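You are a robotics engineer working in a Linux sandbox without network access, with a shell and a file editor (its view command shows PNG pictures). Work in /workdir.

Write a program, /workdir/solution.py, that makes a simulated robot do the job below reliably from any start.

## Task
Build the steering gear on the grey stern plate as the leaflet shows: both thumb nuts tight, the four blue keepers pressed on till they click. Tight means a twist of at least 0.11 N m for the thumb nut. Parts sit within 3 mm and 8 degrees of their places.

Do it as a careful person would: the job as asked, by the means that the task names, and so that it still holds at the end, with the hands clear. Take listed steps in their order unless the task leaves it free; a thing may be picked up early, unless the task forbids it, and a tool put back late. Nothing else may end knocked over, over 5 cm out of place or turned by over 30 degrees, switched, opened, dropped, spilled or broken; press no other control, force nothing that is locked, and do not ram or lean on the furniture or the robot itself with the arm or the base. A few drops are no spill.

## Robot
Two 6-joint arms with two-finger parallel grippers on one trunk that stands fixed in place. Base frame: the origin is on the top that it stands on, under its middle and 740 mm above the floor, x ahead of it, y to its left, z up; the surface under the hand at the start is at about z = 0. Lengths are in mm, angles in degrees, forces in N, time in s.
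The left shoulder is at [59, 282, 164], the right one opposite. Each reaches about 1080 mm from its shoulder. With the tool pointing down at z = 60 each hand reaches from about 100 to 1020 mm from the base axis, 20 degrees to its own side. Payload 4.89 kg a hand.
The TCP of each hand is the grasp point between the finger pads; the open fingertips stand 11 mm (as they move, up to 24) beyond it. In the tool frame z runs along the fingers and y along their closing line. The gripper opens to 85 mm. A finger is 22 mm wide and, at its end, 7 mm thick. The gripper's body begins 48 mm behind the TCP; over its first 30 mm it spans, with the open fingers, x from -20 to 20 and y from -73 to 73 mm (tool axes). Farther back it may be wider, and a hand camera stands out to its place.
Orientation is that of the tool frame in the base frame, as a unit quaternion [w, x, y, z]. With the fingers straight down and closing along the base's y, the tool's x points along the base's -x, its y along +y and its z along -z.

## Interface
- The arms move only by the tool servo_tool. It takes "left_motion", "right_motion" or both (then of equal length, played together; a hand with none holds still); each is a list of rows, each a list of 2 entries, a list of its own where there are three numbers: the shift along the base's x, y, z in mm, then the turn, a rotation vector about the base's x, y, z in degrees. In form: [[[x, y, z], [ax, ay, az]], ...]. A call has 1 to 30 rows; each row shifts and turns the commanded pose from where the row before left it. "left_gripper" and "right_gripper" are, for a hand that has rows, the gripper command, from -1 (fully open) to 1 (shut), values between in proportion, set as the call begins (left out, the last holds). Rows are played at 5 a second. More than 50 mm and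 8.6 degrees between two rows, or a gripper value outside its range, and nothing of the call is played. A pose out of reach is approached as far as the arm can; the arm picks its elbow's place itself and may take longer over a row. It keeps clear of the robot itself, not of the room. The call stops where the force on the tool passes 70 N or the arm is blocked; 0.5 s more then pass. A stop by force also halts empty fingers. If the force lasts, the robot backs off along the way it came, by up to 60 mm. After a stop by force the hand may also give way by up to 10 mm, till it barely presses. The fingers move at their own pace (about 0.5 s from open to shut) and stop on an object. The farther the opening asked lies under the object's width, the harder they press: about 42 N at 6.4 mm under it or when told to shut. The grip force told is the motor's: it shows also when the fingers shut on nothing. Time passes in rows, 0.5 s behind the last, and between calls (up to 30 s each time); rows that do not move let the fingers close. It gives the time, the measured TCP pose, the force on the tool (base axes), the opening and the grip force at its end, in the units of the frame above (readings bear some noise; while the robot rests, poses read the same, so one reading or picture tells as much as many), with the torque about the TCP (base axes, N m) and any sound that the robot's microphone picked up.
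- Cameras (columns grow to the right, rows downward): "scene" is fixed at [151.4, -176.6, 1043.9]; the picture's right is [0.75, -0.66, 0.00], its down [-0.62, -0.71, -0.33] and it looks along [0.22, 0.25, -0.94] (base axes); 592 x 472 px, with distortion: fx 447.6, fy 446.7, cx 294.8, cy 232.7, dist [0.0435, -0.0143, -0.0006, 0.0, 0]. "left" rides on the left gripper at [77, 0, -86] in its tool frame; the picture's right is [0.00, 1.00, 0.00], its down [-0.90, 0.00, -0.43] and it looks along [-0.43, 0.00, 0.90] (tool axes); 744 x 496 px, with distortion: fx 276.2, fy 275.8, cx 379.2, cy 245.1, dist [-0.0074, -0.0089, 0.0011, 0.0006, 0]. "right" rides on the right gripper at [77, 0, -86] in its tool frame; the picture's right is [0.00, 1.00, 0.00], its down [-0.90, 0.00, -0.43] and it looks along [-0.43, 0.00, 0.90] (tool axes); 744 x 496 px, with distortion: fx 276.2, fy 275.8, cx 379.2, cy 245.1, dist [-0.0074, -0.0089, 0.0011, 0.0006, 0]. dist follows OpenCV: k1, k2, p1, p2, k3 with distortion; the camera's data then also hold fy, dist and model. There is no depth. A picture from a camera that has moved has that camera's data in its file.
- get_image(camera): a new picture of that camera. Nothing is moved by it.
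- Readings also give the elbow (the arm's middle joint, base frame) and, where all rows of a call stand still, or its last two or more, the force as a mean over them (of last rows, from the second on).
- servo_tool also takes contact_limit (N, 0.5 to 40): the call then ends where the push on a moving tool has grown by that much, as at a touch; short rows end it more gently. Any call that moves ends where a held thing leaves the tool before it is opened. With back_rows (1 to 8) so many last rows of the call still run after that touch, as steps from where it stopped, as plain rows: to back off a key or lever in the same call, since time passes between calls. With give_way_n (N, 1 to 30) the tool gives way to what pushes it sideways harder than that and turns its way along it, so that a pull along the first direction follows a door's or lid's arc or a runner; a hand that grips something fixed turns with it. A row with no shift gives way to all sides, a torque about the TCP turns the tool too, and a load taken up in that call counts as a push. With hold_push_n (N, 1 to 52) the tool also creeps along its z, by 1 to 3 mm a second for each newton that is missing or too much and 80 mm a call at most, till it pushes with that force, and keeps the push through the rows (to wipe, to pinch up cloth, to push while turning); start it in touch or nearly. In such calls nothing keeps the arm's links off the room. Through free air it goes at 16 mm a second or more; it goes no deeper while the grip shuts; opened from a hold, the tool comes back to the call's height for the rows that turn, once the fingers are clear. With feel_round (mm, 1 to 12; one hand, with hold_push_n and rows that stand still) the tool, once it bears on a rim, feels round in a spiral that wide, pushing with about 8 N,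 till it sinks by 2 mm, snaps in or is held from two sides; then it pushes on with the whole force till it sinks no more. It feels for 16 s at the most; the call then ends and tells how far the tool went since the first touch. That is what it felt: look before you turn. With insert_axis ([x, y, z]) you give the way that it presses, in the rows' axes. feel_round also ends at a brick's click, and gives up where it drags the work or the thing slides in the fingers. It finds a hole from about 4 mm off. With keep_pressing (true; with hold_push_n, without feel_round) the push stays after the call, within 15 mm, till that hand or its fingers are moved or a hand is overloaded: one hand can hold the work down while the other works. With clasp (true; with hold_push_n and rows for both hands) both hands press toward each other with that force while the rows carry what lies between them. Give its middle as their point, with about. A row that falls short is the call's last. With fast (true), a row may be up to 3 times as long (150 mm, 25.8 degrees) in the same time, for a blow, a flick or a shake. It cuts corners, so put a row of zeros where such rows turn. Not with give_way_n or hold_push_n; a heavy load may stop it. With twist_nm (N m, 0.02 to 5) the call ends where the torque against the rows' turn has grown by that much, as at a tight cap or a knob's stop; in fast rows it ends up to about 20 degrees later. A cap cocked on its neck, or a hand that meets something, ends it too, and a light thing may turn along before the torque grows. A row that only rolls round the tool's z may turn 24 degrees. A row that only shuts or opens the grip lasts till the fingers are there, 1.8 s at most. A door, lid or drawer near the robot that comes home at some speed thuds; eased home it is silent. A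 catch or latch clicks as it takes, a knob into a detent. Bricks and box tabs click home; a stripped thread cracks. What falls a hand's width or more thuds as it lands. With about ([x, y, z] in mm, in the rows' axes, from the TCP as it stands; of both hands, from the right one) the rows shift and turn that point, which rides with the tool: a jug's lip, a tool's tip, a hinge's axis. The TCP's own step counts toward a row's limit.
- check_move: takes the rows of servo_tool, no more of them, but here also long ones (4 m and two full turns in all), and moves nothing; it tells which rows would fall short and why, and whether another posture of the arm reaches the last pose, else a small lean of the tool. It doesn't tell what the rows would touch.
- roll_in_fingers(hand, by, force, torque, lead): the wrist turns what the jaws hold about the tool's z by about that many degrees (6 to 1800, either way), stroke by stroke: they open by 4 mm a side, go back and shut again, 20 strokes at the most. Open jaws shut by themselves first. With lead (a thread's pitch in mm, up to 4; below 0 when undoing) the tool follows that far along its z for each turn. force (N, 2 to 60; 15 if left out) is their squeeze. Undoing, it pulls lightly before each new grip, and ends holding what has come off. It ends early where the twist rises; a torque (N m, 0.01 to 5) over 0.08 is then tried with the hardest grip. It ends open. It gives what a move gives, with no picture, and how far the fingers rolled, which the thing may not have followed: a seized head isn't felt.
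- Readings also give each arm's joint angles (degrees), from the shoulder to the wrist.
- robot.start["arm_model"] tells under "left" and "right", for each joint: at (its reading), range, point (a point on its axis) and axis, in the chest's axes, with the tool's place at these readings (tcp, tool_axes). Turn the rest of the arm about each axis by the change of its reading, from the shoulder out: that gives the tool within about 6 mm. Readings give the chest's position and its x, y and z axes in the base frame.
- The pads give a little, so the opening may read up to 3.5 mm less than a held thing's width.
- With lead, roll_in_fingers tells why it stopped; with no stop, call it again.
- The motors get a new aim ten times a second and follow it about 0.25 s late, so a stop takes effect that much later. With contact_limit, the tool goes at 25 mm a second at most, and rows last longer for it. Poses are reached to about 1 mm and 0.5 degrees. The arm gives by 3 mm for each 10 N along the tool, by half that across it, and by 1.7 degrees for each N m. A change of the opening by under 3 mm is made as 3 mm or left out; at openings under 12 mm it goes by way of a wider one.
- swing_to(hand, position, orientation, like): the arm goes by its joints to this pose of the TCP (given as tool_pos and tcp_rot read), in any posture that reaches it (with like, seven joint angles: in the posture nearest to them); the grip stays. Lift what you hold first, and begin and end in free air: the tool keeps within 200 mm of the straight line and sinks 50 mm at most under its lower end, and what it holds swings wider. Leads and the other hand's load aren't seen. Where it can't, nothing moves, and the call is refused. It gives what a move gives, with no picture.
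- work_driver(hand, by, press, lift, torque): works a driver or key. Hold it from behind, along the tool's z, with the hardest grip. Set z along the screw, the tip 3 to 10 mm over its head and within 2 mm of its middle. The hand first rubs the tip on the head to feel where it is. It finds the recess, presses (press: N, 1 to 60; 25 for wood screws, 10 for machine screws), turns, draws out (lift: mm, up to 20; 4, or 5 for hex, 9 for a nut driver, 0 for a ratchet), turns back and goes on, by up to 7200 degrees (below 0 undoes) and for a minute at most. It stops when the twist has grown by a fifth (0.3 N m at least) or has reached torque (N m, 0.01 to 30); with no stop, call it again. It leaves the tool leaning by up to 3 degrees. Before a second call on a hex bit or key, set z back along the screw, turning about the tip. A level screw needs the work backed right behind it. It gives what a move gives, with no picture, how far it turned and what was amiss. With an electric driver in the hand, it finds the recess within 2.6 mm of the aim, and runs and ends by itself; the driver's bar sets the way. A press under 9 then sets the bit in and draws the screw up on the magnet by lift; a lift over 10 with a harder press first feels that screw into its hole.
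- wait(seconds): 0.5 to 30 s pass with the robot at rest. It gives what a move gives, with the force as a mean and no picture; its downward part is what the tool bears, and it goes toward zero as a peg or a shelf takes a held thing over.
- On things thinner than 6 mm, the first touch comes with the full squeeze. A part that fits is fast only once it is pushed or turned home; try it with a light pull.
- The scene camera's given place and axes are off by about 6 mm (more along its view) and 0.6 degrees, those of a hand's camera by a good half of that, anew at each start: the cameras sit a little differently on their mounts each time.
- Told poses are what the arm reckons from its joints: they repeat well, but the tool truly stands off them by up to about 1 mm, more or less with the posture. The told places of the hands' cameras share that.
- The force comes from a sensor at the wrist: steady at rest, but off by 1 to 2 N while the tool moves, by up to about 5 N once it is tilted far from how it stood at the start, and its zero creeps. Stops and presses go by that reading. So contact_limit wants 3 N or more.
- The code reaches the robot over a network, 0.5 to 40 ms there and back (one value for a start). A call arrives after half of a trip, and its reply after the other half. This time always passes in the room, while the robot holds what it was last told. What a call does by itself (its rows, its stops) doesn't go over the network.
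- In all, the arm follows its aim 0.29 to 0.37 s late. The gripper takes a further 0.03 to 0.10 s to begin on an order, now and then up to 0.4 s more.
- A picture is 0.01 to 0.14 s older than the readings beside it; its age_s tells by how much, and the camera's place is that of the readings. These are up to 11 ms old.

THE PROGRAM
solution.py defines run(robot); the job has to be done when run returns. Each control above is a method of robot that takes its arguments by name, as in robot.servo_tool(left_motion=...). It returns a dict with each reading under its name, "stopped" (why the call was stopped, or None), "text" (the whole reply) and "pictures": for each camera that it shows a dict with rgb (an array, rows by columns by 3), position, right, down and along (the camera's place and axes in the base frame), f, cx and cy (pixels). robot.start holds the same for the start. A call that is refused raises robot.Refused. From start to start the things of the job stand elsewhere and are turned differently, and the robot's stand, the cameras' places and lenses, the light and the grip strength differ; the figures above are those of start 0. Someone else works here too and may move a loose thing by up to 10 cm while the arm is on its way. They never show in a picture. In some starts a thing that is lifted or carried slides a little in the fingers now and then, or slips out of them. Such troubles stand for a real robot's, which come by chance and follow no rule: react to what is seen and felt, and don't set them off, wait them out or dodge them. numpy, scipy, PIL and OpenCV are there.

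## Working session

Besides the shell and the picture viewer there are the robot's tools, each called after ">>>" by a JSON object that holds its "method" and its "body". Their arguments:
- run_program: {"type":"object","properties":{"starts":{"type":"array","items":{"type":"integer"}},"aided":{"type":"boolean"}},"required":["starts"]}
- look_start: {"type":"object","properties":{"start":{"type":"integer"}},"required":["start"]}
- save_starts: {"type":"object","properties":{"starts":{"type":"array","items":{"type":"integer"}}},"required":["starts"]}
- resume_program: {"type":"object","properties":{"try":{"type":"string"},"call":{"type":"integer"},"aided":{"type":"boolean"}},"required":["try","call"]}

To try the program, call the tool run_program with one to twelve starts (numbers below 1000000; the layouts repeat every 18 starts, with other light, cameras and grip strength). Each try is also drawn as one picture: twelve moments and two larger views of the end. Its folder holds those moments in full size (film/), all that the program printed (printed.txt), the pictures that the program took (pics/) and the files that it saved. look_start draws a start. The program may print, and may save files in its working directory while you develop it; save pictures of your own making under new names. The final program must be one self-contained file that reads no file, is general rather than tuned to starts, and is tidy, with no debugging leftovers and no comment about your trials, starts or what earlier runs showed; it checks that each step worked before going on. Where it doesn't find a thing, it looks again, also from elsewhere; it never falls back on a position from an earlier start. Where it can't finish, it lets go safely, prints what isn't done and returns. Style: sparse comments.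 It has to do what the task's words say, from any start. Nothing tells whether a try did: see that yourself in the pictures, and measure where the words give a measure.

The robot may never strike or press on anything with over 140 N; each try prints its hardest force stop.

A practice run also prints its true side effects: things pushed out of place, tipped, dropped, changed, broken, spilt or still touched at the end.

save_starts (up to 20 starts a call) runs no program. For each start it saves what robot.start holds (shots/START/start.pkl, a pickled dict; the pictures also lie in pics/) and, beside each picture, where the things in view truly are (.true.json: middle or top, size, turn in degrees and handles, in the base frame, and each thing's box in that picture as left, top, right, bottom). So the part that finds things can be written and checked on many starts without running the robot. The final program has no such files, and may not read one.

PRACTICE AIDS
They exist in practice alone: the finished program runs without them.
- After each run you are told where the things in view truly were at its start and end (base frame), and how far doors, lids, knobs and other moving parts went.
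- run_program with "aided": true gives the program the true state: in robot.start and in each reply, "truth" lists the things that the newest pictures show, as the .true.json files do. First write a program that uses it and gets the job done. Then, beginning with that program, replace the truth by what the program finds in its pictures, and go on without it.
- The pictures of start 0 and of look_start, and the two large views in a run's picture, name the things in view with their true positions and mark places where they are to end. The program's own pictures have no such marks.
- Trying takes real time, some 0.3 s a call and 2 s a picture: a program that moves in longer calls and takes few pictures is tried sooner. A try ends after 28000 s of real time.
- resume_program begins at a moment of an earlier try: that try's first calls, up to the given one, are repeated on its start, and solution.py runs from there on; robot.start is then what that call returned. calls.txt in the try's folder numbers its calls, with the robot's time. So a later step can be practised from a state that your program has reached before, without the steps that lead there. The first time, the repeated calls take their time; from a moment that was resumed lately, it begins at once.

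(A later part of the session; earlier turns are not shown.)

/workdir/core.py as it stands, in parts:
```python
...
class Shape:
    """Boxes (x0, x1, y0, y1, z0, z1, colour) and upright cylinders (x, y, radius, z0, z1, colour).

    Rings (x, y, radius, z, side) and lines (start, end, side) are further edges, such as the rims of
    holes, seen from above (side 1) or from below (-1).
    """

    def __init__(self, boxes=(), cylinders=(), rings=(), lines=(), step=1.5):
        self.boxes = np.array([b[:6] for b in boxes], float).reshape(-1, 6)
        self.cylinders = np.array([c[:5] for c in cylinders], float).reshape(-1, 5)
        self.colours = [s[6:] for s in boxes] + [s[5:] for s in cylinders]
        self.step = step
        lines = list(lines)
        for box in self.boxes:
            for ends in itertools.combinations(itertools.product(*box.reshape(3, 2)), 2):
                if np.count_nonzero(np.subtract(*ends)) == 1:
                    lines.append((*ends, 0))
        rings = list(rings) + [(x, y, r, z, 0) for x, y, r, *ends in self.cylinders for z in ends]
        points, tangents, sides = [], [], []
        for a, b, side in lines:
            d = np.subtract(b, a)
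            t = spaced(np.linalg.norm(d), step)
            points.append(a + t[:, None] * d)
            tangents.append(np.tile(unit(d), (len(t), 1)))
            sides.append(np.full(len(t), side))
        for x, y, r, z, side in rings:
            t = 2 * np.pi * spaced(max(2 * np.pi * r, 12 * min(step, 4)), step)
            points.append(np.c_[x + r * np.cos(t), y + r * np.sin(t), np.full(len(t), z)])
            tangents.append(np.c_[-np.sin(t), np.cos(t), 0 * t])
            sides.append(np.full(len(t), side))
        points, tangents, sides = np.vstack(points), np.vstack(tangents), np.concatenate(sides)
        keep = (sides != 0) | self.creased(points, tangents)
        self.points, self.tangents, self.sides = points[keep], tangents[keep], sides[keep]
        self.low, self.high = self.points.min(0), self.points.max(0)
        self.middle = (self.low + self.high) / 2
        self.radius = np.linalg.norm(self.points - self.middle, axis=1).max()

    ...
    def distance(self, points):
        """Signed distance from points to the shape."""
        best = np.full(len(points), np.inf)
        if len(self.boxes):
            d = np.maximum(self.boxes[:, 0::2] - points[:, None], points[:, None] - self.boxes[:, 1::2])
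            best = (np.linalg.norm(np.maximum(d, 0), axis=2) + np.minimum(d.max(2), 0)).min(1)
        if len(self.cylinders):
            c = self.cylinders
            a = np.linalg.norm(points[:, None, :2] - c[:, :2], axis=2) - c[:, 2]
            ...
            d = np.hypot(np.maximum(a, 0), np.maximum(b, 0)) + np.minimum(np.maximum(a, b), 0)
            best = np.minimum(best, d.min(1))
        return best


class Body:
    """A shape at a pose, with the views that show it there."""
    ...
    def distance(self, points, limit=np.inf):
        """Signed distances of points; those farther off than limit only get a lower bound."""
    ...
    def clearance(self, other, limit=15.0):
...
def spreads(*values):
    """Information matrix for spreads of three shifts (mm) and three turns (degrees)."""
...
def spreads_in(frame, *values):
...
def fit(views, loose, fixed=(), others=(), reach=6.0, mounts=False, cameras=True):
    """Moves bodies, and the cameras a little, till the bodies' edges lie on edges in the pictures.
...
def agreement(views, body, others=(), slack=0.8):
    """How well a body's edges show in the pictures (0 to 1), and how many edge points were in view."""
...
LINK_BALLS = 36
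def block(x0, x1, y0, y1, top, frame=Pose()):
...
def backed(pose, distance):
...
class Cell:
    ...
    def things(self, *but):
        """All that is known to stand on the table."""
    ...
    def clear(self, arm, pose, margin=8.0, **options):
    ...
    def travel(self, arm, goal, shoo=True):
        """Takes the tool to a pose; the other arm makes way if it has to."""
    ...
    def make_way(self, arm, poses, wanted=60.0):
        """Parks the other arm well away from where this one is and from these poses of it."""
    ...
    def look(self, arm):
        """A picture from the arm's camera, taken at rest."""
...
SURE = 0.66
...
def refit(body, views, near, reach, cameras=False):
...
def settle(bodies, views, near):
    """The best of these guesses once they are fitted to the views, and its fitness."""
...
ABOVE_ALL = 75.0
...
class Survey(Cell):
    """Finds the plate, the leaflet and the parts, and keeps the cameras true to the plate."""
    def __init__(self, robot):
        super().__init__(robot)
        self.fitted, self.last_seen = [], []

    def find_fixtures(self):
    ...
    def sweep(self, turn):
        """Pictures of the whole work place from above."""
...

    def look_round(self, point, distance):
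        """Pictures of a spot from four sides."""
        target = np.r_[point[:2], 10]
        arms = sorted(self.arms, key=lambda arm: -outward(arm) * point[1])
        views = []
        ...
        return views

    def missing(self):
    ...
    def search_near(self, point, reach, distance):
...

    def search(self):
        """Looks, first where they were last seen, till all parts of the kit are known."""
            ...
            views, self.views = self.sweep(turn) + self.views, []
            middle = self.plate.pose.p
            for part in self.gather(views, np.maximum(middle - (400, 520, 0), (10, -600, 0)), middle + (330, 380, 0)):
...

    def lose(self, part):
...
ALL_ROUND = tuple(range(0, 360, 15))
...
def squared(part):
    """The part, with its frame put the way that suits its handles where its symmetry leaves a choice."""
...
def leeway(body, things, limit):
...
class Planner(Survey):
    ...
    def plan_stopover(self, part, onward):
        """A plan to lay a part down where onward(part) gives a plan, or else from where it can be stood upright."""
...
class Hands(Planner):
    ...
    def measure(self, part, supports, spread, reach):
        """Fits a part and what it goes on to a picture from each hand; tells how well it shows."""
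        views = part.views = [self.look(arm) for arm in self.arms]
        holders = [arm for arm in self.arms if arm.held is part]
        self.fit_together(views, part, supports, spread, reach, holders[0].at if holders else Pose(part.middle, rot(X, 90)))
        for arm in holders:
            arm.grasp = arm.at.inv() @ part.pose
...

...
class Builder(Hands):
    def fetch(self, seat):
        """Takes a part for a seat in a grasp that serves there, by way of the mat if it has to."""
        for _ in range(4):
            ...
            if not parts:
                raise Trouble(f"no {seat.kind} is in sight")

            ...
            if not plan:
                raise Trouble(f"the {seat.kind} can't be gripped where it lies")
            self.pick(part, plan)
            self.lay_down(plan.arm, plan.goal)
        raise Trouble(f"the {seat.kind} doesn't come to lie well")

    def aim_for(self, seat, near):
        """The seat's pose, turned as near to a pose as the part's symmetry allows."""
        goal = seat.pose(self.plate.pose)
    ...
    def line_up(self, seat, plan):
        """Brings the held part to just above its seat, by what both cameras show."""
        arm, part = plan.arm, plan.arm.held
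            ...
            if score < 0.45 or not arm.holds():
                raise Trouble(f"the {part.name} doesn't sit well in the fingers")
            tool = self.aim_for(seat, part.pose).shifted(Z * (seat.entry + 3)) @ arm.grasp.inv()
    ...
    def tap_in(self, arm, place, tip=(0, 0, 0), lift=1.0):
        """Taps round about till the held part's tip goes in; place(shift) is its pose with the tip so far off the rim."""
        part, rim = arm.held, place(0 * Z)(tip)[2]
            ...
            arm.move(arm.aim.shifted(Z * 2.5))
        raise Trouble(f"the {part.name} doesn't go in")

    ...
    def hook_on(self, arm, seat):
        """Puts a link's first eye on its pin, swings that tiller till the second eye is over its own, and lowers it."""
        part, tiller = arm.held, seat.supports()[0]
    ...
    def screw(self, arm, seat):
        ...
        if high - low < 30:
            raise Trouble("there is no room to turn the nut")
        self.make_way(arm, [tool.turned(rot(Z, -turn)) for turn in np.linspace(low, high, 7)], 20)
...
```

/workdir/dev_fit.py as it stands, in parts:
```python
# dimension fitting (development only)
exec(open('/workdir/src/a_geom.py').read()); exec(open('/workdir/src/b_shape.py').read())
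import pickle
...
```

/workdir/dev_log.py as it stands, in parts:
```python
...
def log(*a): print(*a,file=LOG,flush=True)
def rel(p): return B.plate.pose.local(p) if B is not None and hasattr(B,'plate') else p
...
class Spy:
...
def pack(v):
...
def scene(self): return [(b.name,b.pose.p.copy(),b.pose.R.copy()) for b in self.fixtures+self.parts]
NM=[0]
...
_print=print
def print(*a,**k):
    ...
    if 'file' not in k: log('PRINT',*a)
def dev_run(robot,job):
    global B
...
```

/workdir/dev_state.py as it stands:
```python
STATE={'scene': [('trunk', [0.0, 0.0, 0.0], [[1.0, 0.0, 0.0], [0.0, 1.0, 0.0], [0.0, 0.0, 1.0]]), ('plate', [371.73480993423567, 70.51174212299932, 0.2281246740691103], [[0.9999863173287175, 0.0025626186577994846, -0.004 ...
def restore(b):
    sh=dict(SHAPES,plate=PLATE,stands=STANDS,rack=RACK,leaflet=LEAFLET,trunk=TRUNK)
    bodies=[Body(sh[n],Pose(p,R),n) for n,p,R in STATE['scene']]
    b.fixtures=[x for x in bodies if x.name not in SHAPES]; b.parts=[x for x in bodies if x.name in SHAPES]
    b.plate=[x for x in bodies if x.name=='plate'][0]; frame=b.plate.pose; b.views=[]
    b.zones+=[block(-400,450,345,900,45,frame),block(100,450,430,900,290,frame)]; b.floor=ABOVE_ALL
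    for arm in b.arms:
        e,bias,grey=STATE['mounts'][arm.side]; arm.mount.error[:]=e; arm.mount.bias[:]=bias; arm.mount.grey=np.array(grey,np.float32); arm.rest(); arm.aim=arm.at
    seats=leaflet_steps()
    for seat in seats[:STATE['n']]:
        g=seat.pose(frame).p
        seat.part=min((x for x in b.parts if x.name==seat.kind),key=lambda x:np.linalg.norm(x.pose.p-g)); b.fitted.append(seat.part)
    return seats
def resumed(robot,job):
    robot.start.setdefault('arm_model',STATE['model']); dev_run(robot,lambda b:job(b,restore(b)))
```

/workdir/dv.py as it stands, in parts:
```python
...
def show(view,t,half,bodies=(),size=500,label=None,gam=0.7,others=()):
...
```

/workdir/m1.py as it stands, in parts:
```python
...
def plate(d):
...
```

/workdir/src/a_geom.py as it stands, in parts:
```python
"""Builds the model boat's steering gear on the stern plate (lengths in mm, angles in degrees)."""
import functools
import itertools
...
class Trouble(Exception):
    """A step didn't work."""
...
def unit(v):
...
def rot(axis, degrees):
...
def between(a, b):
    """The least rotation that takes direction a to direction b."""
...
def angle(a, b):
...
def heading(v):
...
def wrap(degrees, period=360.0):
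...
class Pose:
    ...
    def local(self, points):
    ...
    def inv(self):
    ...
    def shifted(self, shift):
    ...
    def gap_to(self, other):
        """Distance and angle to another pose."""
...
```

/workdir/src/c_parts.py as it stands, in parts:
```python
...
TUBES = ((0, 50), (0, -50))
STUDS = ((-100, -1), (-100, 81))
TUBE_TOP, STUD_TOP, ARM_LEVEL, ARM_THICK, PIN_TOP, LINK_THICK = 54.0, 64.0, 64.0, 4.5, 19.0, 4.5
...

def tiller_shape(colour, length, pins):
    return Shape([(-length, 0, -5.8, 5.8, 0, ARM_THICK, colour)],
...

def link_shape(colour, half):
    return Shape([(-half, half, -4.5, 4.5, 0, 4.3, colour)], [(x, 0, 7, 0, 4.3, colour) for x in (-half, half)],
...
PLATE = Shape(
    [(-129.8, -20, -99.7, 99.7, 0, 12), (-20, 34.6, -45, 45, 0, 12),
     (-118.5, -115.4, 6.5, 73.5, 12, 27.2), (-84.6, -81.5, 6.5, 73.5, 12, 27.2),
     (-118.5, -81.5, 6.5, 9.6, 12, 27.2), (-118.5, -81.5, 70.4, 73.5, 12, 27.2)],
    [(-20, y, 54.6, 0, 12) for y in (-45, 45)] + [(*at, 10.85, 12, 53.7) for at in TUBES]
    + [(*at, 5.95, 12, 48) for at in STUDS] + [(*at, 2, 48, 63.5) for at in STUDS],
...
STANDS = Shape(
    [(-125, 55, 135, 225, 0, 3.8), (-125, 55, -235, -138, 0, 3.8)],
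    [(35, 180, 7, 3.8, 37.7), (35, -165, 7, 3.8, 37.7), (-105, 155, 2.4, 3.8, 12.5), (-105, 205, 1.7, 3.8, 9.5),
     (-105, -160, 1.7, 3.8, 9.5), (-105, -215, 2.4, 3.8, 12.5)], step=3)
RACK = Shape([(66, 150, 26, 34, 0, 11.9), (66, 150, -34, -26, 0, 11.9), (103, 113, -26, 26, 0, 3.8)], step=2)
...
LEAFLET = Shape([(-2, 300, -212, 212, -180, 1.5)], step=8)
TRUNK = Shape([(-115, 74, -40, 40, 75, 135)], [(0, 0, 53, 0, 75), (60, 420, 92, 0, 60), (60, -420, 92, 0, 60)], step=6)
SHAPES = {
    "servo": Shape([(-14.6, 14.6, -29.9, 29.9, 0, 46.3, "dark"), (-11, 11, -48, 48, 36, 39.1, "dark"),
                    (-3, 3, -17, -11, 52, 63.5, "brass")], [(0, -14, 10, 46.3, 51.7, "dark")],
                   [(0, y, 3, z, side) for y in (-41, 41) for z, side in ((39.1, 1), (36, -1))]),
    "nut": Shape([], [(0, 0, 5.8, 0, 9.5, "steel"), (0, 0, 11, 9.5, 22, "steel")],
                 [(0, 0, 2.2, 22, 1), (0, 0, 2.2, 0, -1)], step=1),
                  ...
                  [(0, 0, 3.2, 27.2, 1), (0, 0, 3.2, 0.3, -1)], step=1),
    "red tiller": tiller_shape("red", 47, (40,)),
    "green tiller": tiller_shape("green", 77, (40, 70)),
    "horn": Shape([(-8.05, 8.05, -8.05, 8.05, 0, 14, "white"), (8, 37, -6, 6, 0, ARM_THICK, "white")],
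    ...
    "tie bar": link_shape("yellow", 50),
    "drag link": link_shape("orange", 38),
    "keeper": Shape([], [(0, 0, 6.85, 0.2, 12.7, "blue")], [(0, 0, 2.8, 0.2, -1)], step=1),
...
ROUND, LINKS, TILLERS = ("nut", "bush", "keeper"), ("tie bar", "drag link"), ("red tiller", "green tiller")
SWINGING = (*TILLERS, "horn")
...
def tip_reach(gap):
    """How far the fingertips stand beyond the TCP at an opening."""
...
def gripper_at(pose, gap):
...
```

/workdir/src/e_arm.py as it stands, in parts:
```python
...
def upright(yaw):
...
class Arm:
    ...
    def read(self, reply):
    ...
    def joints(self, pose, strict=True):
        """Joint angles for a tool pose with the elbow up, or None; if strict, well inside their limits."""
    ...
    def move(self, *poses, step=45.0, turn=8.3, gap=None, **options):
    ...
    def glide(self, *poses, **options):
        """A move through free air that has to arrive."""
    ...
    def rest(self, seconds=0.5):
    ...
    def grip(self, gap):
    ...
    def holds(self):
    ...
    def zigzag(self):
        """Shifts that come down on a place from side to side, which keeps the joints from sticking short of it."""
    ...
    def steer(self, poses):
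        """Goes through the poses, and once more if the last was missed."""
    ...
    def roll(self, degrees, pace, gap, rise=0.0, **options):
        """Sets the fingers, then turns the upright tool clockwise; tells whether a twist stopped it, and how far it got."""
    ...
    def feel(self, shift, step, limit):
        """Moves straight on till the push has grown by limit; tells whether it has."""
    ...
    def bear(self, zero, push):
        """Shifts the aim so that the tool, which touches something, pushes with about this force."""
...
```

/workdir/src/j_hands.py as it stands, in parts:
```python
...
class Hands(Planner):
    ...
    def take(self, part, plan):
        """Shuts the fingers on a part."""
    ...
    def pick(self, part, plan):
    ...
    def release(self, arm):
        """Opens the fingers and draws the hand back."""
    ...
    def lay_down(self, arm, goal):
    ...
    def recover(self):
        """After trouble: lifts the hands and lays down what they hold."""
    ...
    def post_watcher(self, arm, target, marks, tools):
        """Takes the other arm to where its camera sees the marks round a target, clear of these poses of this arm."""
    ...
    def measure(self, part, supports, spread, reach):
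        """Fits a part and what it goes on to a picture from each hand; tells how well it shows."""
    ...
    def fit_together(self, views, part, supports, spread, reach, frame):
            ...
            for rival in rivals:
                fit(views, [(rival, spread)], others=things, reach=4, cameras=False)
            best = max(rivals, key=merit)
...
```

```bash
cd /workdir && sed -i 's/fit(views, \[(rival, spread)\], others=things/fit(views, [(rival, spread \/ 4)], others=things/' src/j_hands.py && cat > src/k_build.py <<'E'


# ---------------------------------------------------------------- fitting the parts

TAPS = [rot(Z, yaw) @ X * radius for radius, count in ((0, 1), (0.5, 5), (1.1, 8)) for yaw in np.arange(count) * 360 / count]
LINK_DIP = 5.0


class Seat:
    """A place for a part: on the plate, or so far from the pins, shafts or holes of the parts that it goes on.

    The part starts to go in at entry above it, with the tool leaning by steepest at most, and is pushed home with push.
    """

    def __init__(self, kind, at, entry, steepest, push, yaws=(0,), on=()):
        self.kind, self.at, self.entry, self.steepest, self.push, self.yaws = kind, at, entry, steepest, push, yaws
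        self.on, self.part, self.fast = on, None, False

    def supports(self):
        return [seat.part for seat, _ in self.on]

    def pins(self):
        return np.array([seat.part.pose(point) for seat, point in self.on])

    def pose(self, plate):
        ahead = np.subtract(*self.pins()) if self.kind in LINKS else plate.R[:, 0]
        return Pose(self.pins().mean(0) + self.at if self.on else plate(self.at), rot(Z, heading(ahead)))


def leaflet_seats():
    """The seats in the leaflet's order."""
    servo = Seat("servo", (-100, 40, 12), 15.5, 22, 8)
    nuts = [Seat("nut", (*at, 52), 12, 12, 3, ALL_ROUND) for at in STUDS]
    bushes = [Seat("bush", (*at, 35.6), 18, 12, 12, ALL_ROUND) for at in TUBES]
    red, green = [Seat(kind, 0 * Z, 32.5, 65, 5, on=[(bush, (0, 0, 28.3))]) for kind, bush in zip(TILLERS, bushes)]
    horn = Seat("horn", -12 * Z, 12, 12, 12, on=[(servo, (0, -14, 64))])
    pins = [(red, (-40, 0, PIN_TOP)), (green, (-40, 0, PIN_TOP)), (green, (-70, 0, PIN_TOP)), (horn, (30, 0, PIN_TOP))]
    links = [Seat(kind, -14.5 * Z, 14.5, 12, 4, (0, 180), ends) for kind, ends in zip(LINKS, (pins[:2], pins[2:]))]
    keepers = [Seat("keeper", -9 * Z, 9, 12, 3, ALL_ROUND, [pin]) for pin in pins]
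    return [servo, *nuts, *bushes, red, green, horn, *links, *keepers]


class Fitter(Hands):
    """Brings parts to their seats."""

    def aim_for(self, seat, near):
        """The seat's pose, turned as near to a pose as the part's symmetry allows."""
        goal = seat.pose(self.plate.pose)
        if seat.kind in ROUND:
            return Pose(goal.p, between(near.R[:, 2], Z) @ near.R)
        return min((goal.turned(rot(Z, yaw)) for yaw in seat.yaws), key=lambda pose: pose.gap_to(near)[1])

    def height(self, seat, part):
        return part.pose.p[2] - seat.pose(self.plate.pose).p[2]

    def sits(self, seat, part):
        """Whether a part is in its seat; it may still have to be swung round, screwed down or pressed on."""
        goal = self.aim_for(seat, squared(part).pose)
        askew = angle(part.pose.R[:, 2], Z) if seat.kind in SWINGING else goal.gap_to(part.pose)[1]
        highest = {"nut": 8, "keeper": 4.5}.get(seat.kind, 2.3)
        return np.hypot(*(part.pose.p - goal.p)[:2]) < 2.5 and askew < 9 and -3 < self.height(seat, part) < highest

    def fetch(self, seat):
        """Takes a part for a seat in a grasp that serves there, by way of the mat if it has to."""
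        for _ in range(4):
            self.search()
            goal = seat.pose(self.plate.pose)
            parts = [squared(part) for part in self.things(*self.fitted) if part.name == seat.kind]
            if not parts:
                raise Trouble(f"no {seat.kind} is in sight")

            def onward(body):
                return self.plan(body, goal, seat.yaws, seat.steepest, self.things(part))

            plans = []
            for part in parts:
                self.costs = {}
                plans.append((onward(part), part))
            plan, part = max(plans, key=lambda pair: pair[0].score if pair[0] else -np.inf)
            if plan:
                self.pick(part, plan)
                return plan
            for part in parts:
                self.costs = {}
                plan = self.plan_stopover(part, onward)
                if plan:
                    break
            else:
                raise Trouble(f"the {seat.kind} can't be gripped where it lies")
            self.pick(part, plan)
            self.lay_down(plan.arm, plan.goal)
        raise Trouble(f"the {seat.kind} doesn't come to lie well")

    def carry(self, seat, plan):
        """Takes the held part high over its seat, and the other hand to where it can watch."""
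        arm, tool = plan.arm, plan.goal @ plan.arm.grasp.inv()
        high = 60 if seat.kind == "servo" else seat.entry + 14
        tools = [tool.shifted(Z * high), tool, backed(tool, 40), tool.shifted(Z * (high + 15))]
        self.make_way(arm, tools, 30)
        self.travel(arm, tools[0])
        marks = np.vstack([plan.goal.shifted(Z * rise)(arm.held.shape.points[::25]) for rise in (seat.entry, high)])
        self.post_watcher(arm, marks.mean(0), marks, tools)

    def line_up(self, arm, seat):
        """Brings the held part to just above its seat, by what both cameras show."""
        part = arm.held
        score = self.measure(part, seat.supports(), spreads_in(arm.at.R, 2.5, 0.8, 2.5, 3, 6, 3), 8)
        for _ in range(4):
            if score < 0.55 or not arm.holds() or angle(part.pose.R[:, 2], Z) > 25:
                raise Trouble(f"the {part.name} doesn't sit well in the fingers")
            tool = self.aim_for(seat, part.pose).shifted(Z * (seat.entry + 3)) @ arm.grasp.inv()
            arm.glide(Pose(np.r_[tool.p[:2], max(tool.p[2], arm.aim.p[2])], tool.R), tool, step=8, turn=3)
            score = self.measure(part, seat.supports(), spreads_in(arm.at.R, 1, 1, 1, 1.5, 3, 1.5), 4)
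            off, askew = part.pose.gap_to(self.aim_for(seat, part.pose).shifted(Z * (seat.entry + 3)))
            if off < 1.5 and askew < 1.5:
                return

    def tap_in(self, arm, place, tip=(0, 0, 0), lift=1.0):
        """Taps round about till the held part's tip goes in; place(shift) is its pose with the tip so far off the rim."""
        part, rim = arm.held, place(0 * Z)(tip)[2]
        for offset in TAPS:
            arm.steer([place(offset + 1.5 * Z + shift * (1, 1, lift)) @ arm.grasp.inv() for shift in arm.zigzag()])
            arm.feel(-Z * 5.5, 0.7, 5)
            if part.pose(tip)[2] < rim - 2.5:
                return True
            arm.move(arm.aim.shifted(Z * 2.5))
        return False

    def hook_on(self, arm, seat):
        """Puts a link's first eye on its pin, swings that tiller till the second eye is over its own, and lowers it."""
        part, tiller = arm.held, seat.supports()[0]
        level = self.aim_for(seat, part.pose)
        first, second = seat.pins()
        eye = X * (part.shape.high[0] - 7) * np.sign(level.local(first)[0])
        turns = np.arange(-20, 20, 0.02)
        spoke = (first - tiller.pose.p) * (1, 1, 0)
        arc = first + np.outer(np.cos(np.radians(turns)) - 1, spoke) + np.outer(np.sin(np.radians(turns)), np.cross(Z, spoke))

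        def spanning(a, b):
            R = between(level.R @ eye, a - b) @ level.R
            return Pose(a - R @ eye, R)

        def swung(target, dip):
            return np.abs(np.linalg.norm(arc - Z * dip - target * (1, 1, 0) - Z * second[2], axis=1) - 2 * abs(eye[0])).argmin()

        def over_second(shift):
            return spanning(arc[swung(second + shift, LINK_DIP)] + Z * (shift[2] - LINK_DIP), second + shift)

        if not (self.tap_in(arm, spanning(first, second + Z * LINK_DIP).shifted, eye)
                and self.tap_in(arm, over_second, -eye, lift=0)):
            return False
        best = swung(second, 0)
        for body in self.fitted:
            if body is tiller or body.name in TILLERS and seat.kind == "drag link":
                body.pose = body.pose.turned(rot(Z, turns[best]))
            elif body.name == "tie bar":
                body.pose = body.pose.shifted((arc[best] - first) * 4 / 7)
        arm.move(arm.aim.turned(between(part.pose.R @ eye, first - second), part.pose(-eye * 0.6)), step=1, turn=1)
        return True

    def insert(self, arm, seat):
        part = arm.held
        for _ in range(2):
            self.line_up(arm, seat)
            above = arm.aim.shifted(Z * 6)
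            rim = self.aim_for(seat, part.pose).shifted(Z * seat.entry)
            if self.hook_on(arm, seat) if seat.kind in LINKS else self.tap_in(arm, rim.shifted):
                break
            arm.glide(arm.aim.shifted(Z * (above.p[2] - arm.aim.p[2])), step=3)
        else:
            raise Trouble(f"the {part.name} doesn't go in")
        if seat.push > 3:
            for _ in range(5):
                arm.feel(-Z * max(0.5, self.height(seat, part) - 1), 1.5, 6)
                if self.height(seat, part) < 1.5:
                    break
        arm.feel(-Z * (np.clip(self.height(seat, part), 0, 8) + 1 + seat.push / 3), 0.7, seat.push)
        arm.move(arm.at)

    def fit_part(self, seat):
        self.search()
        part = next((part for part in self.things(*self.fitted) if part.name == seat.kind and self.sits(seat, part)), None)
        if not part:
            plan = self.fetch(seat)
            arm, part = plan.arm, plan.arm.held
            self.carry(seat, plan)
            self.insert(arm, seat)
            self.release(arm)
            score = self.measure(part, seat.supports(), spreads(0.8, 0.8, 3, 2, 2, 4), 6)
            if score < 0.55 or not self.sits(seat, part):
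                self.lose(part)
                raise Trouble(f"the {part.name} hasn't stayed in its seat")
        seat.part = part
        self.fitted.append(part)
E
cat > src/l_fasten.py <<'E'


# ---------------------------------------------------------------- fastening, and the whole job

NUT_GRIP_LEVEL, NUT_LIGHT_GAP, NUT_OPEN_GAP = 66.5, 18.5, 31.0
RUN_TWIST, TIGHT_TWIST, PROOF_TWIST = 0.1, 0.25, 0.16
TOPS = {"red tiller": 18, "green tiller": 18, "horn": 14, "keeper": 13}


def prod(point, azimuth, lean):
    """The leaning tool pose whose shut fingertips touch a point with their lower edge."""
    R = rot(Z, azimuth) @ rot(Y, lean) @ upright(180)
    return Pose(point - R @ (11, 0, tip_reach(0)), R)


class Builder(Fitter):
    def __init__(self, robot):
        super().__init__(robot)
        self.seats, self.centred = leaflet_seats(), False

    def wrench(self, centre):
        """The arm that can turn widest round an upright place, its pose in mid turn, and half of the turn."""
        for half in (130, 90, 45):
            options = []
            for arm, yaw in itertools.product(self.arms, ALL_ROUND):
                tool = Pose(centre, upright(yaw))
                q = arm.joints(tool)
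                if q is not None and abs(q[5]) + half < 165:
                    options.append((self.strain(arm, tool), arm, tool))
            for strain, arm, tool in sorted(options, key=lambda option: option[0]):
                turns = [tool.turned(rot(Z, turn)) for turn in np.linspace(-half, half, 9)]
                if strain < np.inf and all(self.clear(arm, pose, hand=False, alone=True) for pose in turns):
                    self.make_way(arm, turns, 30)
                    return arm, tool, half
        raise Trouble("there is no room to turn the nut")

    def tighten(self, seat):
        """Runs a nut down in strokes with a light grip, tightens it with a hard one, and tries whether it holds."""
        centre = self.plate.pose((*seat.at[:2], NUT_GRIP_LEVEL + tip_reach(21)))
        arm, tool, half = self.wrench(centre)
        arm.grip(NUT_OPEN_GAP)
        self.travel(arm, tool.shifted(Z * 25))
        if arm.feel(-Z * 25, 4, 5):
            raise Trouble("the fingers met something on the way to the nut")
        turned = 0
        for _ in range(40):
            arm.roll(wrap(heading(arm.aim.R[:, 0]) - heading(tool.R[:, 0])) - half, 23.5, NUT_OPEN_GAP,
                     np.clip(centre[2] - arm.aim.p[2], -3, 3))
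            stiff, stroke = arm.roll(2 * half - 45, 23.5, NUT_LIGHT_GAP, -0.8, twist_nm=RUN_TWIST)
            turned += stroke
            if not 19 < arm.gap < 23.5 and not stiff:
                arm.grip(0)
                if arm.gap < 17:
                    self.unseat(seat)
                    raise Trouble("the nut isn't on its stud")
            if (stiff or turned > 2600) and arm.roll(36, 2, 0, twist_nm=TIGHT_TWIST)[0]:
                arm.rest(1.0)
                held, slip = arm.roll(8, 1, 0, twist_nm=PROOF_TWIST)
                seat.fast = held and slip < 4
            if seat.fast or turned > 4000:
                break
        arm.grip(NUT_OPEN_GAP)
        arm.move(backed(arm.aim, 35), step=8)
        seat.part.pose = self.aim_for(seat, seat.part.pose)
        score = self.measure(seat.part, [], spreads(0.3, 0.3, 3, 0.5, 0.5, 4), 5)
        if not seat.fast or score > 0.6 and self.height(seat, seat.part) > 2.5:
            seat.fast = False
            raise Trouble("the nut doesn't get tight on the servo")

    def stances(self, points, support, keeper):
        """Arms and poses to hold the support down at one point and to press the keeper at the other, the best first."""
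        options = {}
        for arm, role in itertools.product(self.arms, (0, 1)):
            options[arm, role], things = [], self.things(*(support, keeper)[:role + 1])
            for azimuth, lean in itertools.product(range(0, 360, 20), (15, 25, 35, 45)):
                pose = prod(points[role], azimuth, lean)
                cost = self.strain(arm, pose) + lean / 300
                if cost < np.inf and min(leeway(body, things, 5) for body in gripper_at(pose.shifted(-Z * 3 * role), 0)) > 2:
                    balls = np.delete(arm.balls(arm.joints(pose), 0), LINK_BALLS + np.array([0, 1, 4, 5]), 0)
                    options[arm, role].append((cost, pose, balls))
        pairs = []
        for arm in self.arms:
            for (a, hold, own), (b, press, theirs) in itertools.product(options[arm, 0], options[self.other(arm), 1]):
                room = (cdist(own[:, :3], theirs[:, :3]) - own[:, 3:] - theirs[:, 3]).min()
                if room > 8:
                    pairs.append((a + b - min(room, 25) / 100, arm, hold, press))
        for _, arm, hold, press in sorted(pairs, key=lambda pair: pair[0]):
            if gripper_at(hold, 0)[0].clearance(gripper_at(press, 0)[0]) > 8:
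                yield arm, hold, press

    def press_on(self, seat):
        """One hand holds the hub down, so that the arm stays level, while the other presses the keeper till it clicks."""
        keeper, (support,) = seat.part, seat.supports()
        away = unit((support.pose.p - keeper.pose.p) * (1, 1, 0))

        def points():
            return np.array([support.pose(Z * TOPS[support.name]) + 4.5 * away, keeper.pose(Z * TOPS["keeper"])])

        planned = points()
        holder, hold, press = next(self.stances(planned, support, keeper), (None,) * 3)
        if not holder:
            raise Trouble("there is no room to press the keeper on")
        presser = self.other(holder)
        self.spurned.append((presser, press))
        for arm in self.arms:
            arm.grip(0)
            arm.clicked = False
        self.make_way(holder, [backed(hold, 50), hold], 25)
        self.travel(holder, backed(hold, 50))
        self.travel(presser, backed(press, 50), shoo=False)
        if self.measure(keeper, [support], spreads(1.5, 1.5, 1, 1, 1, 4), 6) < 0.55 or not self.sits(seat, keeper):
            raise Trouble("the keeper doesn't show on its pin")
        hold, press = [pose.shifted(shift + Z * rise) for pose, shift, rise in zip((hold, press), points() - planned, (3, 5))]
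        holder.glide(backed(hold, 12), hold, step=10)
        presser.glide(backed(press, 12), press, step=10)
        holder.read(presser.rest())
        zeros = holder.force, presser.force
        holder.feel(-Z * 7, 0.7, 3)
        for push in (12, 32, 32):
            holder.bear(zeros[0], 2 * away - Z * push)
        for _ in range(16):
            load = presser.force - zeros[1]
            if load[2] > 22 or presser.at.p[2] < press.p[2] - 10:
                break
            presser.move(presser.aim.shifted(load * (1, 1, 0) / 8 - Z * 1.3), step=0.8)
            presser.rest()
            if presser.clicked:
                seat.fast = True
                break
        for arm, pose in ((presser, press), (holder, hold)):
            arm.move(pose, step=1.5)
            arm.move(backed(pose, 45), step=15)
        seat.fast |= holder.clicked or presser.clicked
        score = self.measure(keeper, [support], spreads(1, 1, 1, 1, 1, 4), 4)
        if not seat.fast or score < 0.55:
            raise Trouble("the keeper hasn't clicked on")

    def straighten(self, seat, tolerance):
        """Turns a tiller or the horn by its hub to midships, with all that is linked to it."""
        part = seat.part
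        for attempt in range(4):
            goal = part.pose.turned(rot(Z, heading(self.plate.pose.R[:, 0]) - heading(part.pose.R[:, 0])))
            if part.pose.gap_to(goal)[1] < tolerance * (1 + attempt / 3):
                return
            self.costs = {}
            plan = self.plan(part, goal, (0,), 12, self.things(part))
            if not plan:
                raise Trouble(f"the {part.name} can't be gripped to turn it")
            arm = plan.arm
            self.take(part, plan)
            turn = wrap(heading(self.plate.pose.R[:, 0]) - heading(part.pose.R[:, 0]))
            arm.move(*[arm.aim.turned(rot(Z, turn * share), part.pose.p) for share in np.linspace(0, 1, 5)[1:]], turn=2)
            self.release(arm)
            self.review()
        raise Trouble(f"the {part.name} doesn't stay amidships")

    def centre(self):
        self.review()
        if all(seat.part for seat in self.seats):
            self.straighten(next(seat for seat in self.seats if seat.kind == "green tiller"), 0.9)
            self.centred = True

    def unseat(self, seat):
        """Gives up a seat's part, and what was fitted on it, to be looked for anew."""
        for other in self.seats:
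            if other.part and any(below is seat for below, _ in other.on):
                self.unseat(other)
        self.lose(seat.part)
        seat.part, seat.fast, self.centred = None, False, False

    def review(self):
        """Looks whether the fitted parts are still in their seats, and how the linkage has swung."""
        views = self.look_round(self.plate.pose((-50, 0, 0)) + Z * 50, 210)
        fit(views, [], [self.plate], self.things(self.plate), reach=4)
        for seat in self.seats:
            part = seat.part
            if not part:
                continue
            near = self.things(part, *self.fitted[self.fitted.index(part):])
            near += [body for body in self.fitted if body is not part and seat.kind not in (*SWINGING, *LINKS)]
            poses = [part.pose, self.aim_for(seat, part.pose)]
            if seat.kind in SWINGING:
                poses += [part.pose.turned(rot(Z, yaw)) for yaw in (-4, 4)]
            found, score = settle([Body(part.shape, pose, part.name) for pose in poses], views, near)
            if score < SURE and seat.kind in SWINGING:
                poses += [part.pose.turned(rot(Z, yaw)) for yaw in range(-180, 180, 6)]
                found, score = settle([Body(part.shape, pose, part.name) for pose in poses], views, near)
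            carrying = any(other.part and below is seat for other in self.seats for below, _ in other.on)
            if score > 0.5 and self.sits(seat, found):
                part.pose, part.views = found.pose, views
            elif not (seat.fast or carrying):
                self.unseat(seat)

    def next_step(self):
        """What the leaflet asks for next, in words and as a call."""
        for seat in self.seats:
            if not seat.part:
                return f"fit the {seat.kind}", functools.partial(self.fit_in_line, seat)
            if seat.kind == "nut" and not seat.fast:
                return "tighten the nut", functools.partial(self.tighten, seat)
        for seat in self.seats:
            if seat.kind == "keeper" and not seat.fast:
                return "press the keeper on", functools.partial(self.press_on, seat)
        return None if self.centred else ("centre the linkage", self.centre)

    def fit_in_line(self, seat):
        for below, _ in seat.on if seat.kind in LINKS else ():
            self.straighten(below, 6)
        if all(seat.supports()):
            self.fit_part(seat)

    def build(self):
        self.find_fixtures()
        failures = collections.Counter()
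        while step := self.next_step():
            words, call = step
            try:
                call()
            except Trouble as trouble:
                print(f"Trouble while trying to {words}: {trouble}")
                key = words, sum(bool(seat.part) + seat.fast for seat in self.seats)
                failures[key] += 1
                self.recover()
                if failures[key] > 4 or failures.total() > 24:
                    return
                if any(seat.part and seat.kind not in ("servo", "nut") for seat in self.seats):
                    self.review()

    def finish(self):
        """Takes the hands clear and tells what isn't done."""
        self.recover()
        for arm in self.arms:
            arm.move(arm.aim.shifted(Z * np.clip(200 - arm.aim.p[2], 0, 50)), step=15, contact_limit=15)
        undone = [f"a {seat.kind} isn't fitted" for seat in self.seats if not seat.part]
        undone += [f"a {seat.kind} isn't fast" for seat in self.seats if seat.part and not seat.fast and seat.kind in ("nut", "keeper")]
        undone += [] if self.centred else ["the linkage isn't centred"]
        print("Not done: " + "; ".join(undone) if undone else "The steering gear is built.")


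def run(robot):
    builder = Builder(robot)
    try:
        builder.build()
    except (Trouble, robot.Refused) as trouble:
        print(trouble)
    builder.finish()
E
sed -i 's/^import functools/import collections\nimport functools/' src/a_geom.py; python3 --version; cat dev_log.py | sed -n 22,26p | cut -c200-700; grep -n "TUBE_TOP\|STUD_TOP\|ARM_LEVEL\|LINK_THICK\|ARM_THICK" src/*.py | cut -c1-120
```

```text
Python 3.13.15




(rep['stopped'] or '')[:90].replace('the force on the tool changed by as much as was asked','TOUCH').split(';')[0],' '.join(extra)[:500])
src/c_parts.py:7:TUBE_TOP, STUD_TOP, ARM_LEVEL, ARM_THICK, PIN_TOP, LINK_THICK = 54.0, 64.0, 64.0, 4.5, 19.0, 4.5
src/c_parts.py:16:    return Shape([(-length, 0, -5.8, 5.8, 0, ARM_THICK, colour)],
src/c_parts.py:18:                 + [(-x, 0, 2.2, ARM_THICK, 18.6, "steel") for x in pins], step=1.2)
src/c_parts.py:59:    "horn": Shape([(-8.05, 8.05, -8.05, 8.05, 0, 14, "white"), (8, 37, -6, 6, 0, ARM_THICK, "white")],
src/c_parts.py:60:                  [(30, 0, 2.35, ARM_THICK, 19, "steel")], lines=square(3.15, 14, 1) + square(3.15, 0,
```

```bash
cd /workdir && cat > ed.py <<'E'
def sub(f,a,b,n=1):
    f='/workdir/src/'+f if '/' not in f else f
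    s=open(f).read(); assert s.count(a)>=1,(f,a); open(f,'w').write(s.replace(a,b,n))
def cut(f,a,b,new):
    f='/workdir/src/'+f if '/' not in f else f
    s=open(f).read(); i=s.index(a); j=s.index(b,i) if b else len(s); open(f,'w').write(s[:i]+new+s[j:])
E
python3 - <<'E'
from ed import *
sub('c_parts.py','TUBE_TOP, STUD_TOP, ARM_LEVEL, ARM_THICK, PIN_TOP, LINK_THICK = 54.0, 64.0, 64.0, 4.5, 19.0, 4.5','ARM_THICK, PIN_TOP = 4.5, 19.0')
sub('b_shape.py' if False else 'b_shape.py','''        self.colours = [s[6:] for s in boxes] + [s[5:] for s in cylinders]
''','''        self.bores = np.array(list({ring[:3] for ring in rings}), float).reshape(-1, 3)
''')
sub('b_shape.py','''            best = np.minimum(best, d.min(1))
''','''            best = np.minimum(best, d.min(1))
        for x, y, radius in self.bores:
            best = np.maximum(best, radius - np.hypot(points[:, 0] - x, points[:, 1] - y))
''')
sub('b_shape.py','''"""Boxes (x0, x1, y0, y1, z0, z1, colour) and upright cylinders (x, y, radius, z0, z1, colour).

    Rings (x, y, radius, z, side) and lines (start, end, side) are further edges, such as the rims of
    holes, seen from above (side 1) or from below (-1).''','''"""Boxes (x0, x1, y0, y1, z0, z1) and upright cylinders (x, y, radius, z0, z1).

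    Rings (x, y, radius, z, side) are the rims of holes, and lines (start, end, side) further edges,
    seen from above (side 1) or from below (-1).''')
sub('b_shape.py','np.array([b[:6] for b in boxes], float)','np.array(boxes, float)')
sub('b_shape.py','np.array([c[:5] for c in cylinders], float)','np.array(cylinders, float)')
import re
s=open('src/c_parts.py').read()
s=re.sub(r', (colour|"steel"|"dark"|"brass"|"white"|"blue")\)',')',s)
s=s.replace('tiller_shape(colour, ','tiller_shape(').replace('link_shape(colour, ','link_shape(')
s=re.sub(r'(tiller_shape|link_shape)\("\w+", ',r'\1(',s)
open('src/c_parts.py','w').write(s)

sub('h_survey.py','''    def look_round(self, point, distance):
        """Pictures of a spot from four sides."""
        target = np.r_[point[:2], 10]''','''    def look_round(self, point, distance, level=10.0):
        """Pictures of a spot from four sides."""
        target = np.r_[point[:2], level]''')
cut('h_survey.py','    def search(self)','            middle = self.plate','''    def search(self, kind=None):
        """Looks for lost parts where they were last seen, then all over till one of a kind, or else every one, is known."""
        while self.last_seen:
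            for part in self.search_near(self.last_seen.pop(), 150, 250):
                self.search_near(part.middle, 70, 200)
        for _ in range(3):
            if not self.missing() or any(part.name == kind for part in self.things(*self.fitted)):
                return
            views, self.views = self.sweep(next(self.turns)) + self.views, []
''')
sub('h_survey.py','''        self.fitted, self.last_seen = [], []
''','''        self.fitted, self.last_seen, self.views = [], [], []
        self.turns = itertools.cycle((0, 70, -70, 35, -35))
''')
sub('k_build.py','''        for _ in range(4):
            self.search()
            goal''','''        for _ in range(4):
            goal''')
sub('k_build.py','''            self.lay_down(plan.arm, plan.goal)
''','''            self.lay_down(plan.arm, plan.goal)
            self.search(seat.kind)
''')
sub('k_build.py','''        self.search()
        part = next''','''        self.search(seat.kind)
        part = next''')
L='l_fasten.py'
sub(L,'0.1, 0.25, 0.16','0.1, 0.25, 0.18')
sub(L,'''            if (stiff or turned > 2600) and arm.roll(36, 2, 0, twist_nm=TIGHT_TWIST)[0]:
''','''            overdue = turned > 2600
            if (stiff or overdue) and (arm.roll(36, 2, 0, twist_nm=TIGHT_TWIST)[0] or overdue):
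''')
sub(L,'''        holder.feel(-Z * 7, 0.7, 3)
''','''        if not holder.feel(-Z * 8, 0.7, 3):
            raise Trouble(f"the fingers don't meet the {support.name}")
''')
cut(L,'    def review(self)','    def next_step','''    def review(self):
        """Looks which parts are in their seats, up to the first empty one, and how the linkage has swung."""
        def best(poses):
            near = self.things(seat.part)
            bodies = [refit(Body(SHAPES[seat.kind], pose, seat.kind), views, near, 5) for pose in poses]
            scores = [agreement(views, body, near, slack=1.0) for body in bodies]
            scores = [score * min(1, count / 60) * self.sits(seat, body) for body, (score, count) in zip(bodies, scores)]
            return bodies[np.argmax(scores)], max(scores)

        views = self.look_round(self.plate.pose((-50, 0, 0)), 200, 55)
        fit(views, [], [self.plate], self.things(self.plate), reach=4)
        awaited = next((seat for seat in self.seats if not seat.part), None)
        for seat in self.seats:
            if not seat.part and not (seat is awaited and seat.kind in self.missing() and all(seat.supports())):
                continue
            pose = seat.part.pose if seat.part else seat.pose(self.plate.pose)
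            poses = [pose] + [self.aim_for(seat, pose).shifted(Z * rise) for rise in (0, 4)]
            found, score = best(poses)
            if score < 0.75 and seat.kind in SWINGING:
                found, score = best(poses + [pose.turned(rot(Z, yaw)) for yaw in range(-180, 180, 5)])
            carrying = any(other.part and below is seat for other in self.seats for below, _ in other.on)
            if not seat.part and score > 0.7:
                seat.part = found
                self.parts.append(found)
                self.fitted.append(found)
            if seat.part and score > 0.5:
                seat.part.pose, seat.part.views = found.pose, views
            elif seat.part and not (seat.fast or carrying):
                self.unseat(seat)

''')
cut(L,'    def build(self)',None,'''    def build(self):
        self.find_fixtures()
        self.search()
        self.work()

    def work(self):
        """Takes the steps in turn; after trouble it looks at how things stand, and goes on from there."""
        failures = collections.Counter()
        while step := self.next_step():
            words, call = step
            try:
                call()
                self.spurned = []
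            except Trouble as trouble:
                print(f"Trouble while trying to {words}: {trouble}")
                progress = sum(bool(seat.part) + seat.fast for seat in self.seats)
                failures[progress] += 1
                if failures[progress] > 5 or failures.total() > 25:
                    return
                self.recover()
                if self.troubled_near_plate():
                    self.review()

    def finish(self):
        """Takes the hands clear and tells what isn't done."""
        self.recover()
        undone = [f"a {seat.kind} isn't fitted" for seat in self.seats if not seat.part]
        undone += [f"a {seat.kind} isn't fast" for seat in self.seats
                   if seat.part and seat.kind in ("nut", "keeper") and not seat.fast]
        undone += [] if self.centred else ["the linkage isn't centred"]
        print("Not done: " + "; ".join(undone) if undone else "The steering gear is built.")


def run(robot):
    builder = Builder(robot)
    try:
        builder.build()
    except Exception as trouble:
        print(f"Stopped: {trouble!r}")
    builder.finish()
''')
sub(L,'''                self.recover()
                if self.troubled_near_plate():
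                    self.review()
''','''                by_plate = min(self.plate.distance(np.array([arm.at.p * (1, 1, 0) for arm in self.arms]))) < 120
                self.recover()
                if by_plate:
                    self.review()
''')
sub('j_hands.py','''        views = part.views = [self.look(arm) for arm in self.arms]
''','''        views = [self.look(arm) for arm in self.arms]
        for body in (part, *supports):
            body.views = views
''')
cut('/workdir/dev_log.py','def dev_run',None,'''def state(b):
    all_=b.fixtures+b.parts
    return dict(scene=[(n,p.tolist(),R.tolist()) for n,p,R in scene(b)],mounts={a.side:(a.mount.error.tolist(),a.mount.bias.tolist(),a.mount.grey.tolist()) for a in b.arms},
        seats=[(all_.index(s.part) if s.part else None,bool(s.fast)) for s in b.seats],model=b.arms[0].robot.start['arm_model'],last=[p.tolist() for p in b.last_seen],call=NCALL[0])
_next=Builder.next_step
def next_step(self):
    r=_next(self); log('STEP',r and r[0],'call',NCALL[0],'t',T[0],'cpu',round(time.process_time()))
    pickle.dump(state(self),open(f's{NCALL[0]:04d}.pkl','wb')); return r
Builder.next_step=next_step
_review=Builder.review; _round=Survey.look_round; LAST=[None]
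def look_round(self,*a): LAST[0]=_round(self,*a); return LAST[0]
Survey.look_round=look_round
def review(self):
    before=scene(self); _review(self); NM[0]+=1; views=LAST[0]
    pickle.dump(dict(views=[pack(v) for v in views],before=before,after=scene(self),part=1,supports=[]),open(f'r{NM[0]:02d}.pkl','wb'))
    log(f'REVIEW r{NM[0]:02d}',len(views),*[f"{s.kind[:3]} {agreement(views,s.part,self.things(),1.0)[0]:.2f} {rel(s.part.pose.p).round(1)}"+(f" y{heading(s.part.pose.R[:,0])-heading(self.plate.pose.R[:,0]):.1f} t{angle(s.part.pose.R[:,2],Z):.1f}" if s.kind in SWINGING else '') for s in self.seats if s.part])
Builder.review=review
def dev_run(robot,job):
    global B
    B=Builder(Spy(robot))
    try: job(B)
    except Exception: log(traceback.format_exc()); _print(traceback.format_exc()[-600:])
    B.finish()
    _print('calls',NCALL[0],'time',T[0],'cpu',round(time.process_time()))
def run(robot): dev_run(robot,lambda b:b.build())
''')
E
cat > mkstate.py <<'E'
# mkstate.py run call -> dev_state.py (embedded state for resume_program at that call)
import sys,pickle
S=pickle.load(open(f'/workdir/runs/{sys.argv[1]}/s{int(sys.argv[2]):04d}.pkl','rb'))
open('/workdir/dev_state.py','w').write('STATE='+repr(S)+'''
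def restore(b):
    sh=dict(SHAPES,plate=PLATE,stands=STANDS,rack=RACK,leaflet=LEAFLET,trunk=TRUNK)
    bodies=[Body(sh[n],Pose(p,R),n) for n,p,R in STATE['scene']]
    b.fixtures=[x for x in bodies if x.name not in SHAPES]; b.parts=[x for x in bodies if x.name in SHAPES]
    b.plate=[x for x in bodies if x.name=='plate'][0]; frame=b.plate.pose; b.last_seen=[np.array(p) for p in STATE['last']]
    b.zones+=[block(-400,450,345,900,45,frame),block(100,450,430,900,290,frame)]; b.floor=ABOVE_ALL
    for arm in b.arms:
        e,bias,grey=STATE['mounts'][arm.side]; arm.mount.error[:]=e; arm.mount.bias[:]=bias; arm.mount.grey=np.array(grey,np.float32); arm.rest(); arm.aim=arm.at
    for seat,(i,fast) in zip(b.seats,STATE['seats']):
        if i is not None: seat.part,seat.fast=bodies[i],fast; b.fitted.append(seat.part)
def resumed(robot,job):
    robot.start.setdefault('arm_model',STATE['model']); robot.start.setdefault('chest position',STATE.get('chest',[0,0,164])); dev_run(robot,lambda b:(restore(b),job(b)))
def run(robot): resumed(robot,lambda b:b.work())
''')
E
cat src/c_parts.py | sed -n 8,66p; python3 build.py dev_log.py; python3 -m pyflakes core.py 2>&1 | head; OMP_NUM_THREADS=1 python3 t12.py 015_start7 2>&1 | tail -30 | cut -c1-200
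```

```text
def square(half, z, side):
    corners = [(-half, -half, z), (half, -half, z), (half, half, z), (-half, half, z)]
    return [(corners[i - 1], corners[i], side) for i in range(4)]


def tiller_shape(length, pins):
    return Shape([(-length, 0, -5.8, 5.8, 0, ARM_THICK)],
                 [(0, 0, 8, 0, 17.8), (0, 0, 2.9, -32.7, 0)]
                 + [(-x, 0, 2.2, ARM_THICK, 18.6) for x in pins], step=1.2)


def link_shape(half):
    return Shape([(-half, half, -4.5, 4.5, 0, 4.3)], [(x, 0, 7, 0, 4.3) for x in (-half, half)],
                 [(x, 0, 2.8, z, side) for x in (-half, half) for z, side in ((4.3, 1), (0, -1))], step=1.2)


PLATE = Shape(
    [(-129.8, -20, -99.7, 99.7, 0, 12), (-20, 34.6, -45, 45, 0, 12),
     (-118.5, -115.4, 6.5, 73.5, 12, 27.2), (-84.6, -81.5, 6.5, 73.5, 12, 27.2),
     (-118.5, -81.5, 6.5, 9.6, 12, 27.2), (-118.5, -81.5, 70.4, 73.5, 12, 27.2)],
    [(-20, y, 54.6, 0, 12) for y in (-45, 45)] + [(*at, 10.85, 12, 53.7) for at in TUBES]
    + [(*at, 5.95, 12, 48) for at in STUDS] + [(*at, 2, 48, 63.5) for at in STUDS],
    [(*at, 6.15, 53, 1) for at in TUBES]
    + [(*at, 2.9, 12.8, 1) for at in ((25, 0), (-45, 90), (-45, -90), (-120, -90))], step=2.5)

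STANDS = Shape(
    [(-125, 55, 135, 225, 0, 3.8), (-125, 55, -235, -138, 0, 3.8)],
    [(35, 180, 7, 3.8, 37.7), (35, -165, 7, 3.8, 37.7), (-105, 155, 2.4, 3.8, 12.5), (-105, 205, 1.7, 3.8, 9.5),
     (-105, -160, 1.7, 3.8, 9.5), (-105, -215, 2.4, 3.8, 12.5)], step=3)
RACK = Shape([(66, 150, 26, 34, 0, 11.9), (66, 150, -34, -26, 0, 11.9), (103, 113, -26, 26, 0, 3.8)], step=2)

# The leaflet's frame lies on the middle of its foot edge, with x up its face and z out of it.
LEAFLET_SLOPE, LEAFLET_FOOT = 60.2, 5.0
LEAFLET_FACE = Shape([(0, 298, -210, 210, -2, 0)],
                     lines=[((7, -202, 0), (7, 202, 0), 1)] + [((7, y, 0), (260, y, 0), 1) for y in (-202, 202)], step=8)
LEAFLET = Shape([(-2, 300, -212, 212, -180, 1.5)], step=8)

TRUNK = Shape([(-115, 74, -40, 40, 75, 135)], [(0, 0, 53, 0, 75), (60, 420, 92, 0, 60), (60, -420, 92, 0, 60)], step=6)

SHAPES = {
    "servo": Shape([(-14.6, 14.6, -29.9, 29.9, 0, 46.3), (-11, 11, -48, 48, 36, 39.1),
                    (-3, 3, -17, -11, 52, 63.5)], [(0, -14, 10, 46.3, 51.7)],
                   [(0, y, 3, z, side) for y in (-41, 41) for z, side in ((39.1, 1), (36, -1))]),
    "nut": Shape([], [(0, 0, 5.8, 0, 9.5), (0, 0, 11, 9.5, 22)],
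                 [(0, 0, 2.2, 22, 1), (0, 0, 2.2, 0, -1)], step=1),
    "bush": Shape([], [(0, 0, 5.9, 0.3, 18.4), (0, 0, 9.5, 18.4, 27.7)],
                  [(0, 0, 3.2, 27.2, 1), (0, 0, 3.2, 0.3, -1)], step=1),
    "red tiller": tiller_shape(47, (40,)),
    "green tiller": tiller_shape(77, (40, 70)),
    "horn": Shape([(-8.05, 8.05, -8.05, 8.05, 0, 14), (8, 37, -6, 6, 0, ARM_THICK)],
                  [(30, 0, 2.35, ARM_THICK, 19)], lines=square(3.15, 14, 1) + square(3.15, 0, -1), step=1),
    "tie bar": link_shape(50),
    "drag link": link_shape(38),
    "keeper": Shape([], [(0, 0, 6.85, 0.2, 12.7)], [(0, 0, 2.8, 0.2, -1)], step=1),
}
KIT = {"drag link": 1, "tie bar": 1, "red tiller": 1, "green tiller": 1, "servo": 1, "bush": 2, "keeper": 4, "horn": 1, "nut": 2}
ROUND, LINKS, TILLERS = ("nut", "bush", "keeper"), ("tie bar", "drag link"), ("red tiller", "green tiller")
python3.13: No module named pyflakes
m21 nut 0 [(0.0, 0), (0.91, 140)] 0.4 0.6 [-101.54   81.78   48.25] 0.4
m31 bush 0 [(0.82, 107), (0.84, 108)] 0.8 2.0 [  0.39 -49.03  35.86] 0.5
m34 red tiller 0 [(0.8, 250), (0.84, 212)] 3.9 5.4 [  1.84  53.04 111.54] 1.5
m35 red tiller 1 [(0.81, 248), (0.63, 198)] 3.8 1.4 [ 0.15 52.95 99.97] 1.2
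m66 keeper 0 [(0.88, 79), (0.89, 68)] 3.4 7.1 [-42.88  47.77  69.94] 0.5
m76 keeper 1 [(0.9, 60), (0.82, 24)] 0.8 7.2 [-71.93 -47.49  86.44] 0.5
m80 keeper 1 [(0.91, 61), (0.68, 24)] 0.0 0.1 [-69.56  27.96  97.46] 0.3
m81 keeper 1 [(0.94, 61), (0.62, 26)] 0.1 0.3 [-69.19  25.27  85.77] 0.3
m82 keeper 1 [(0.9, 82), (0.88, 81)] 4.6 26.9 [-67.17  23.9   70.62] 0.8
```

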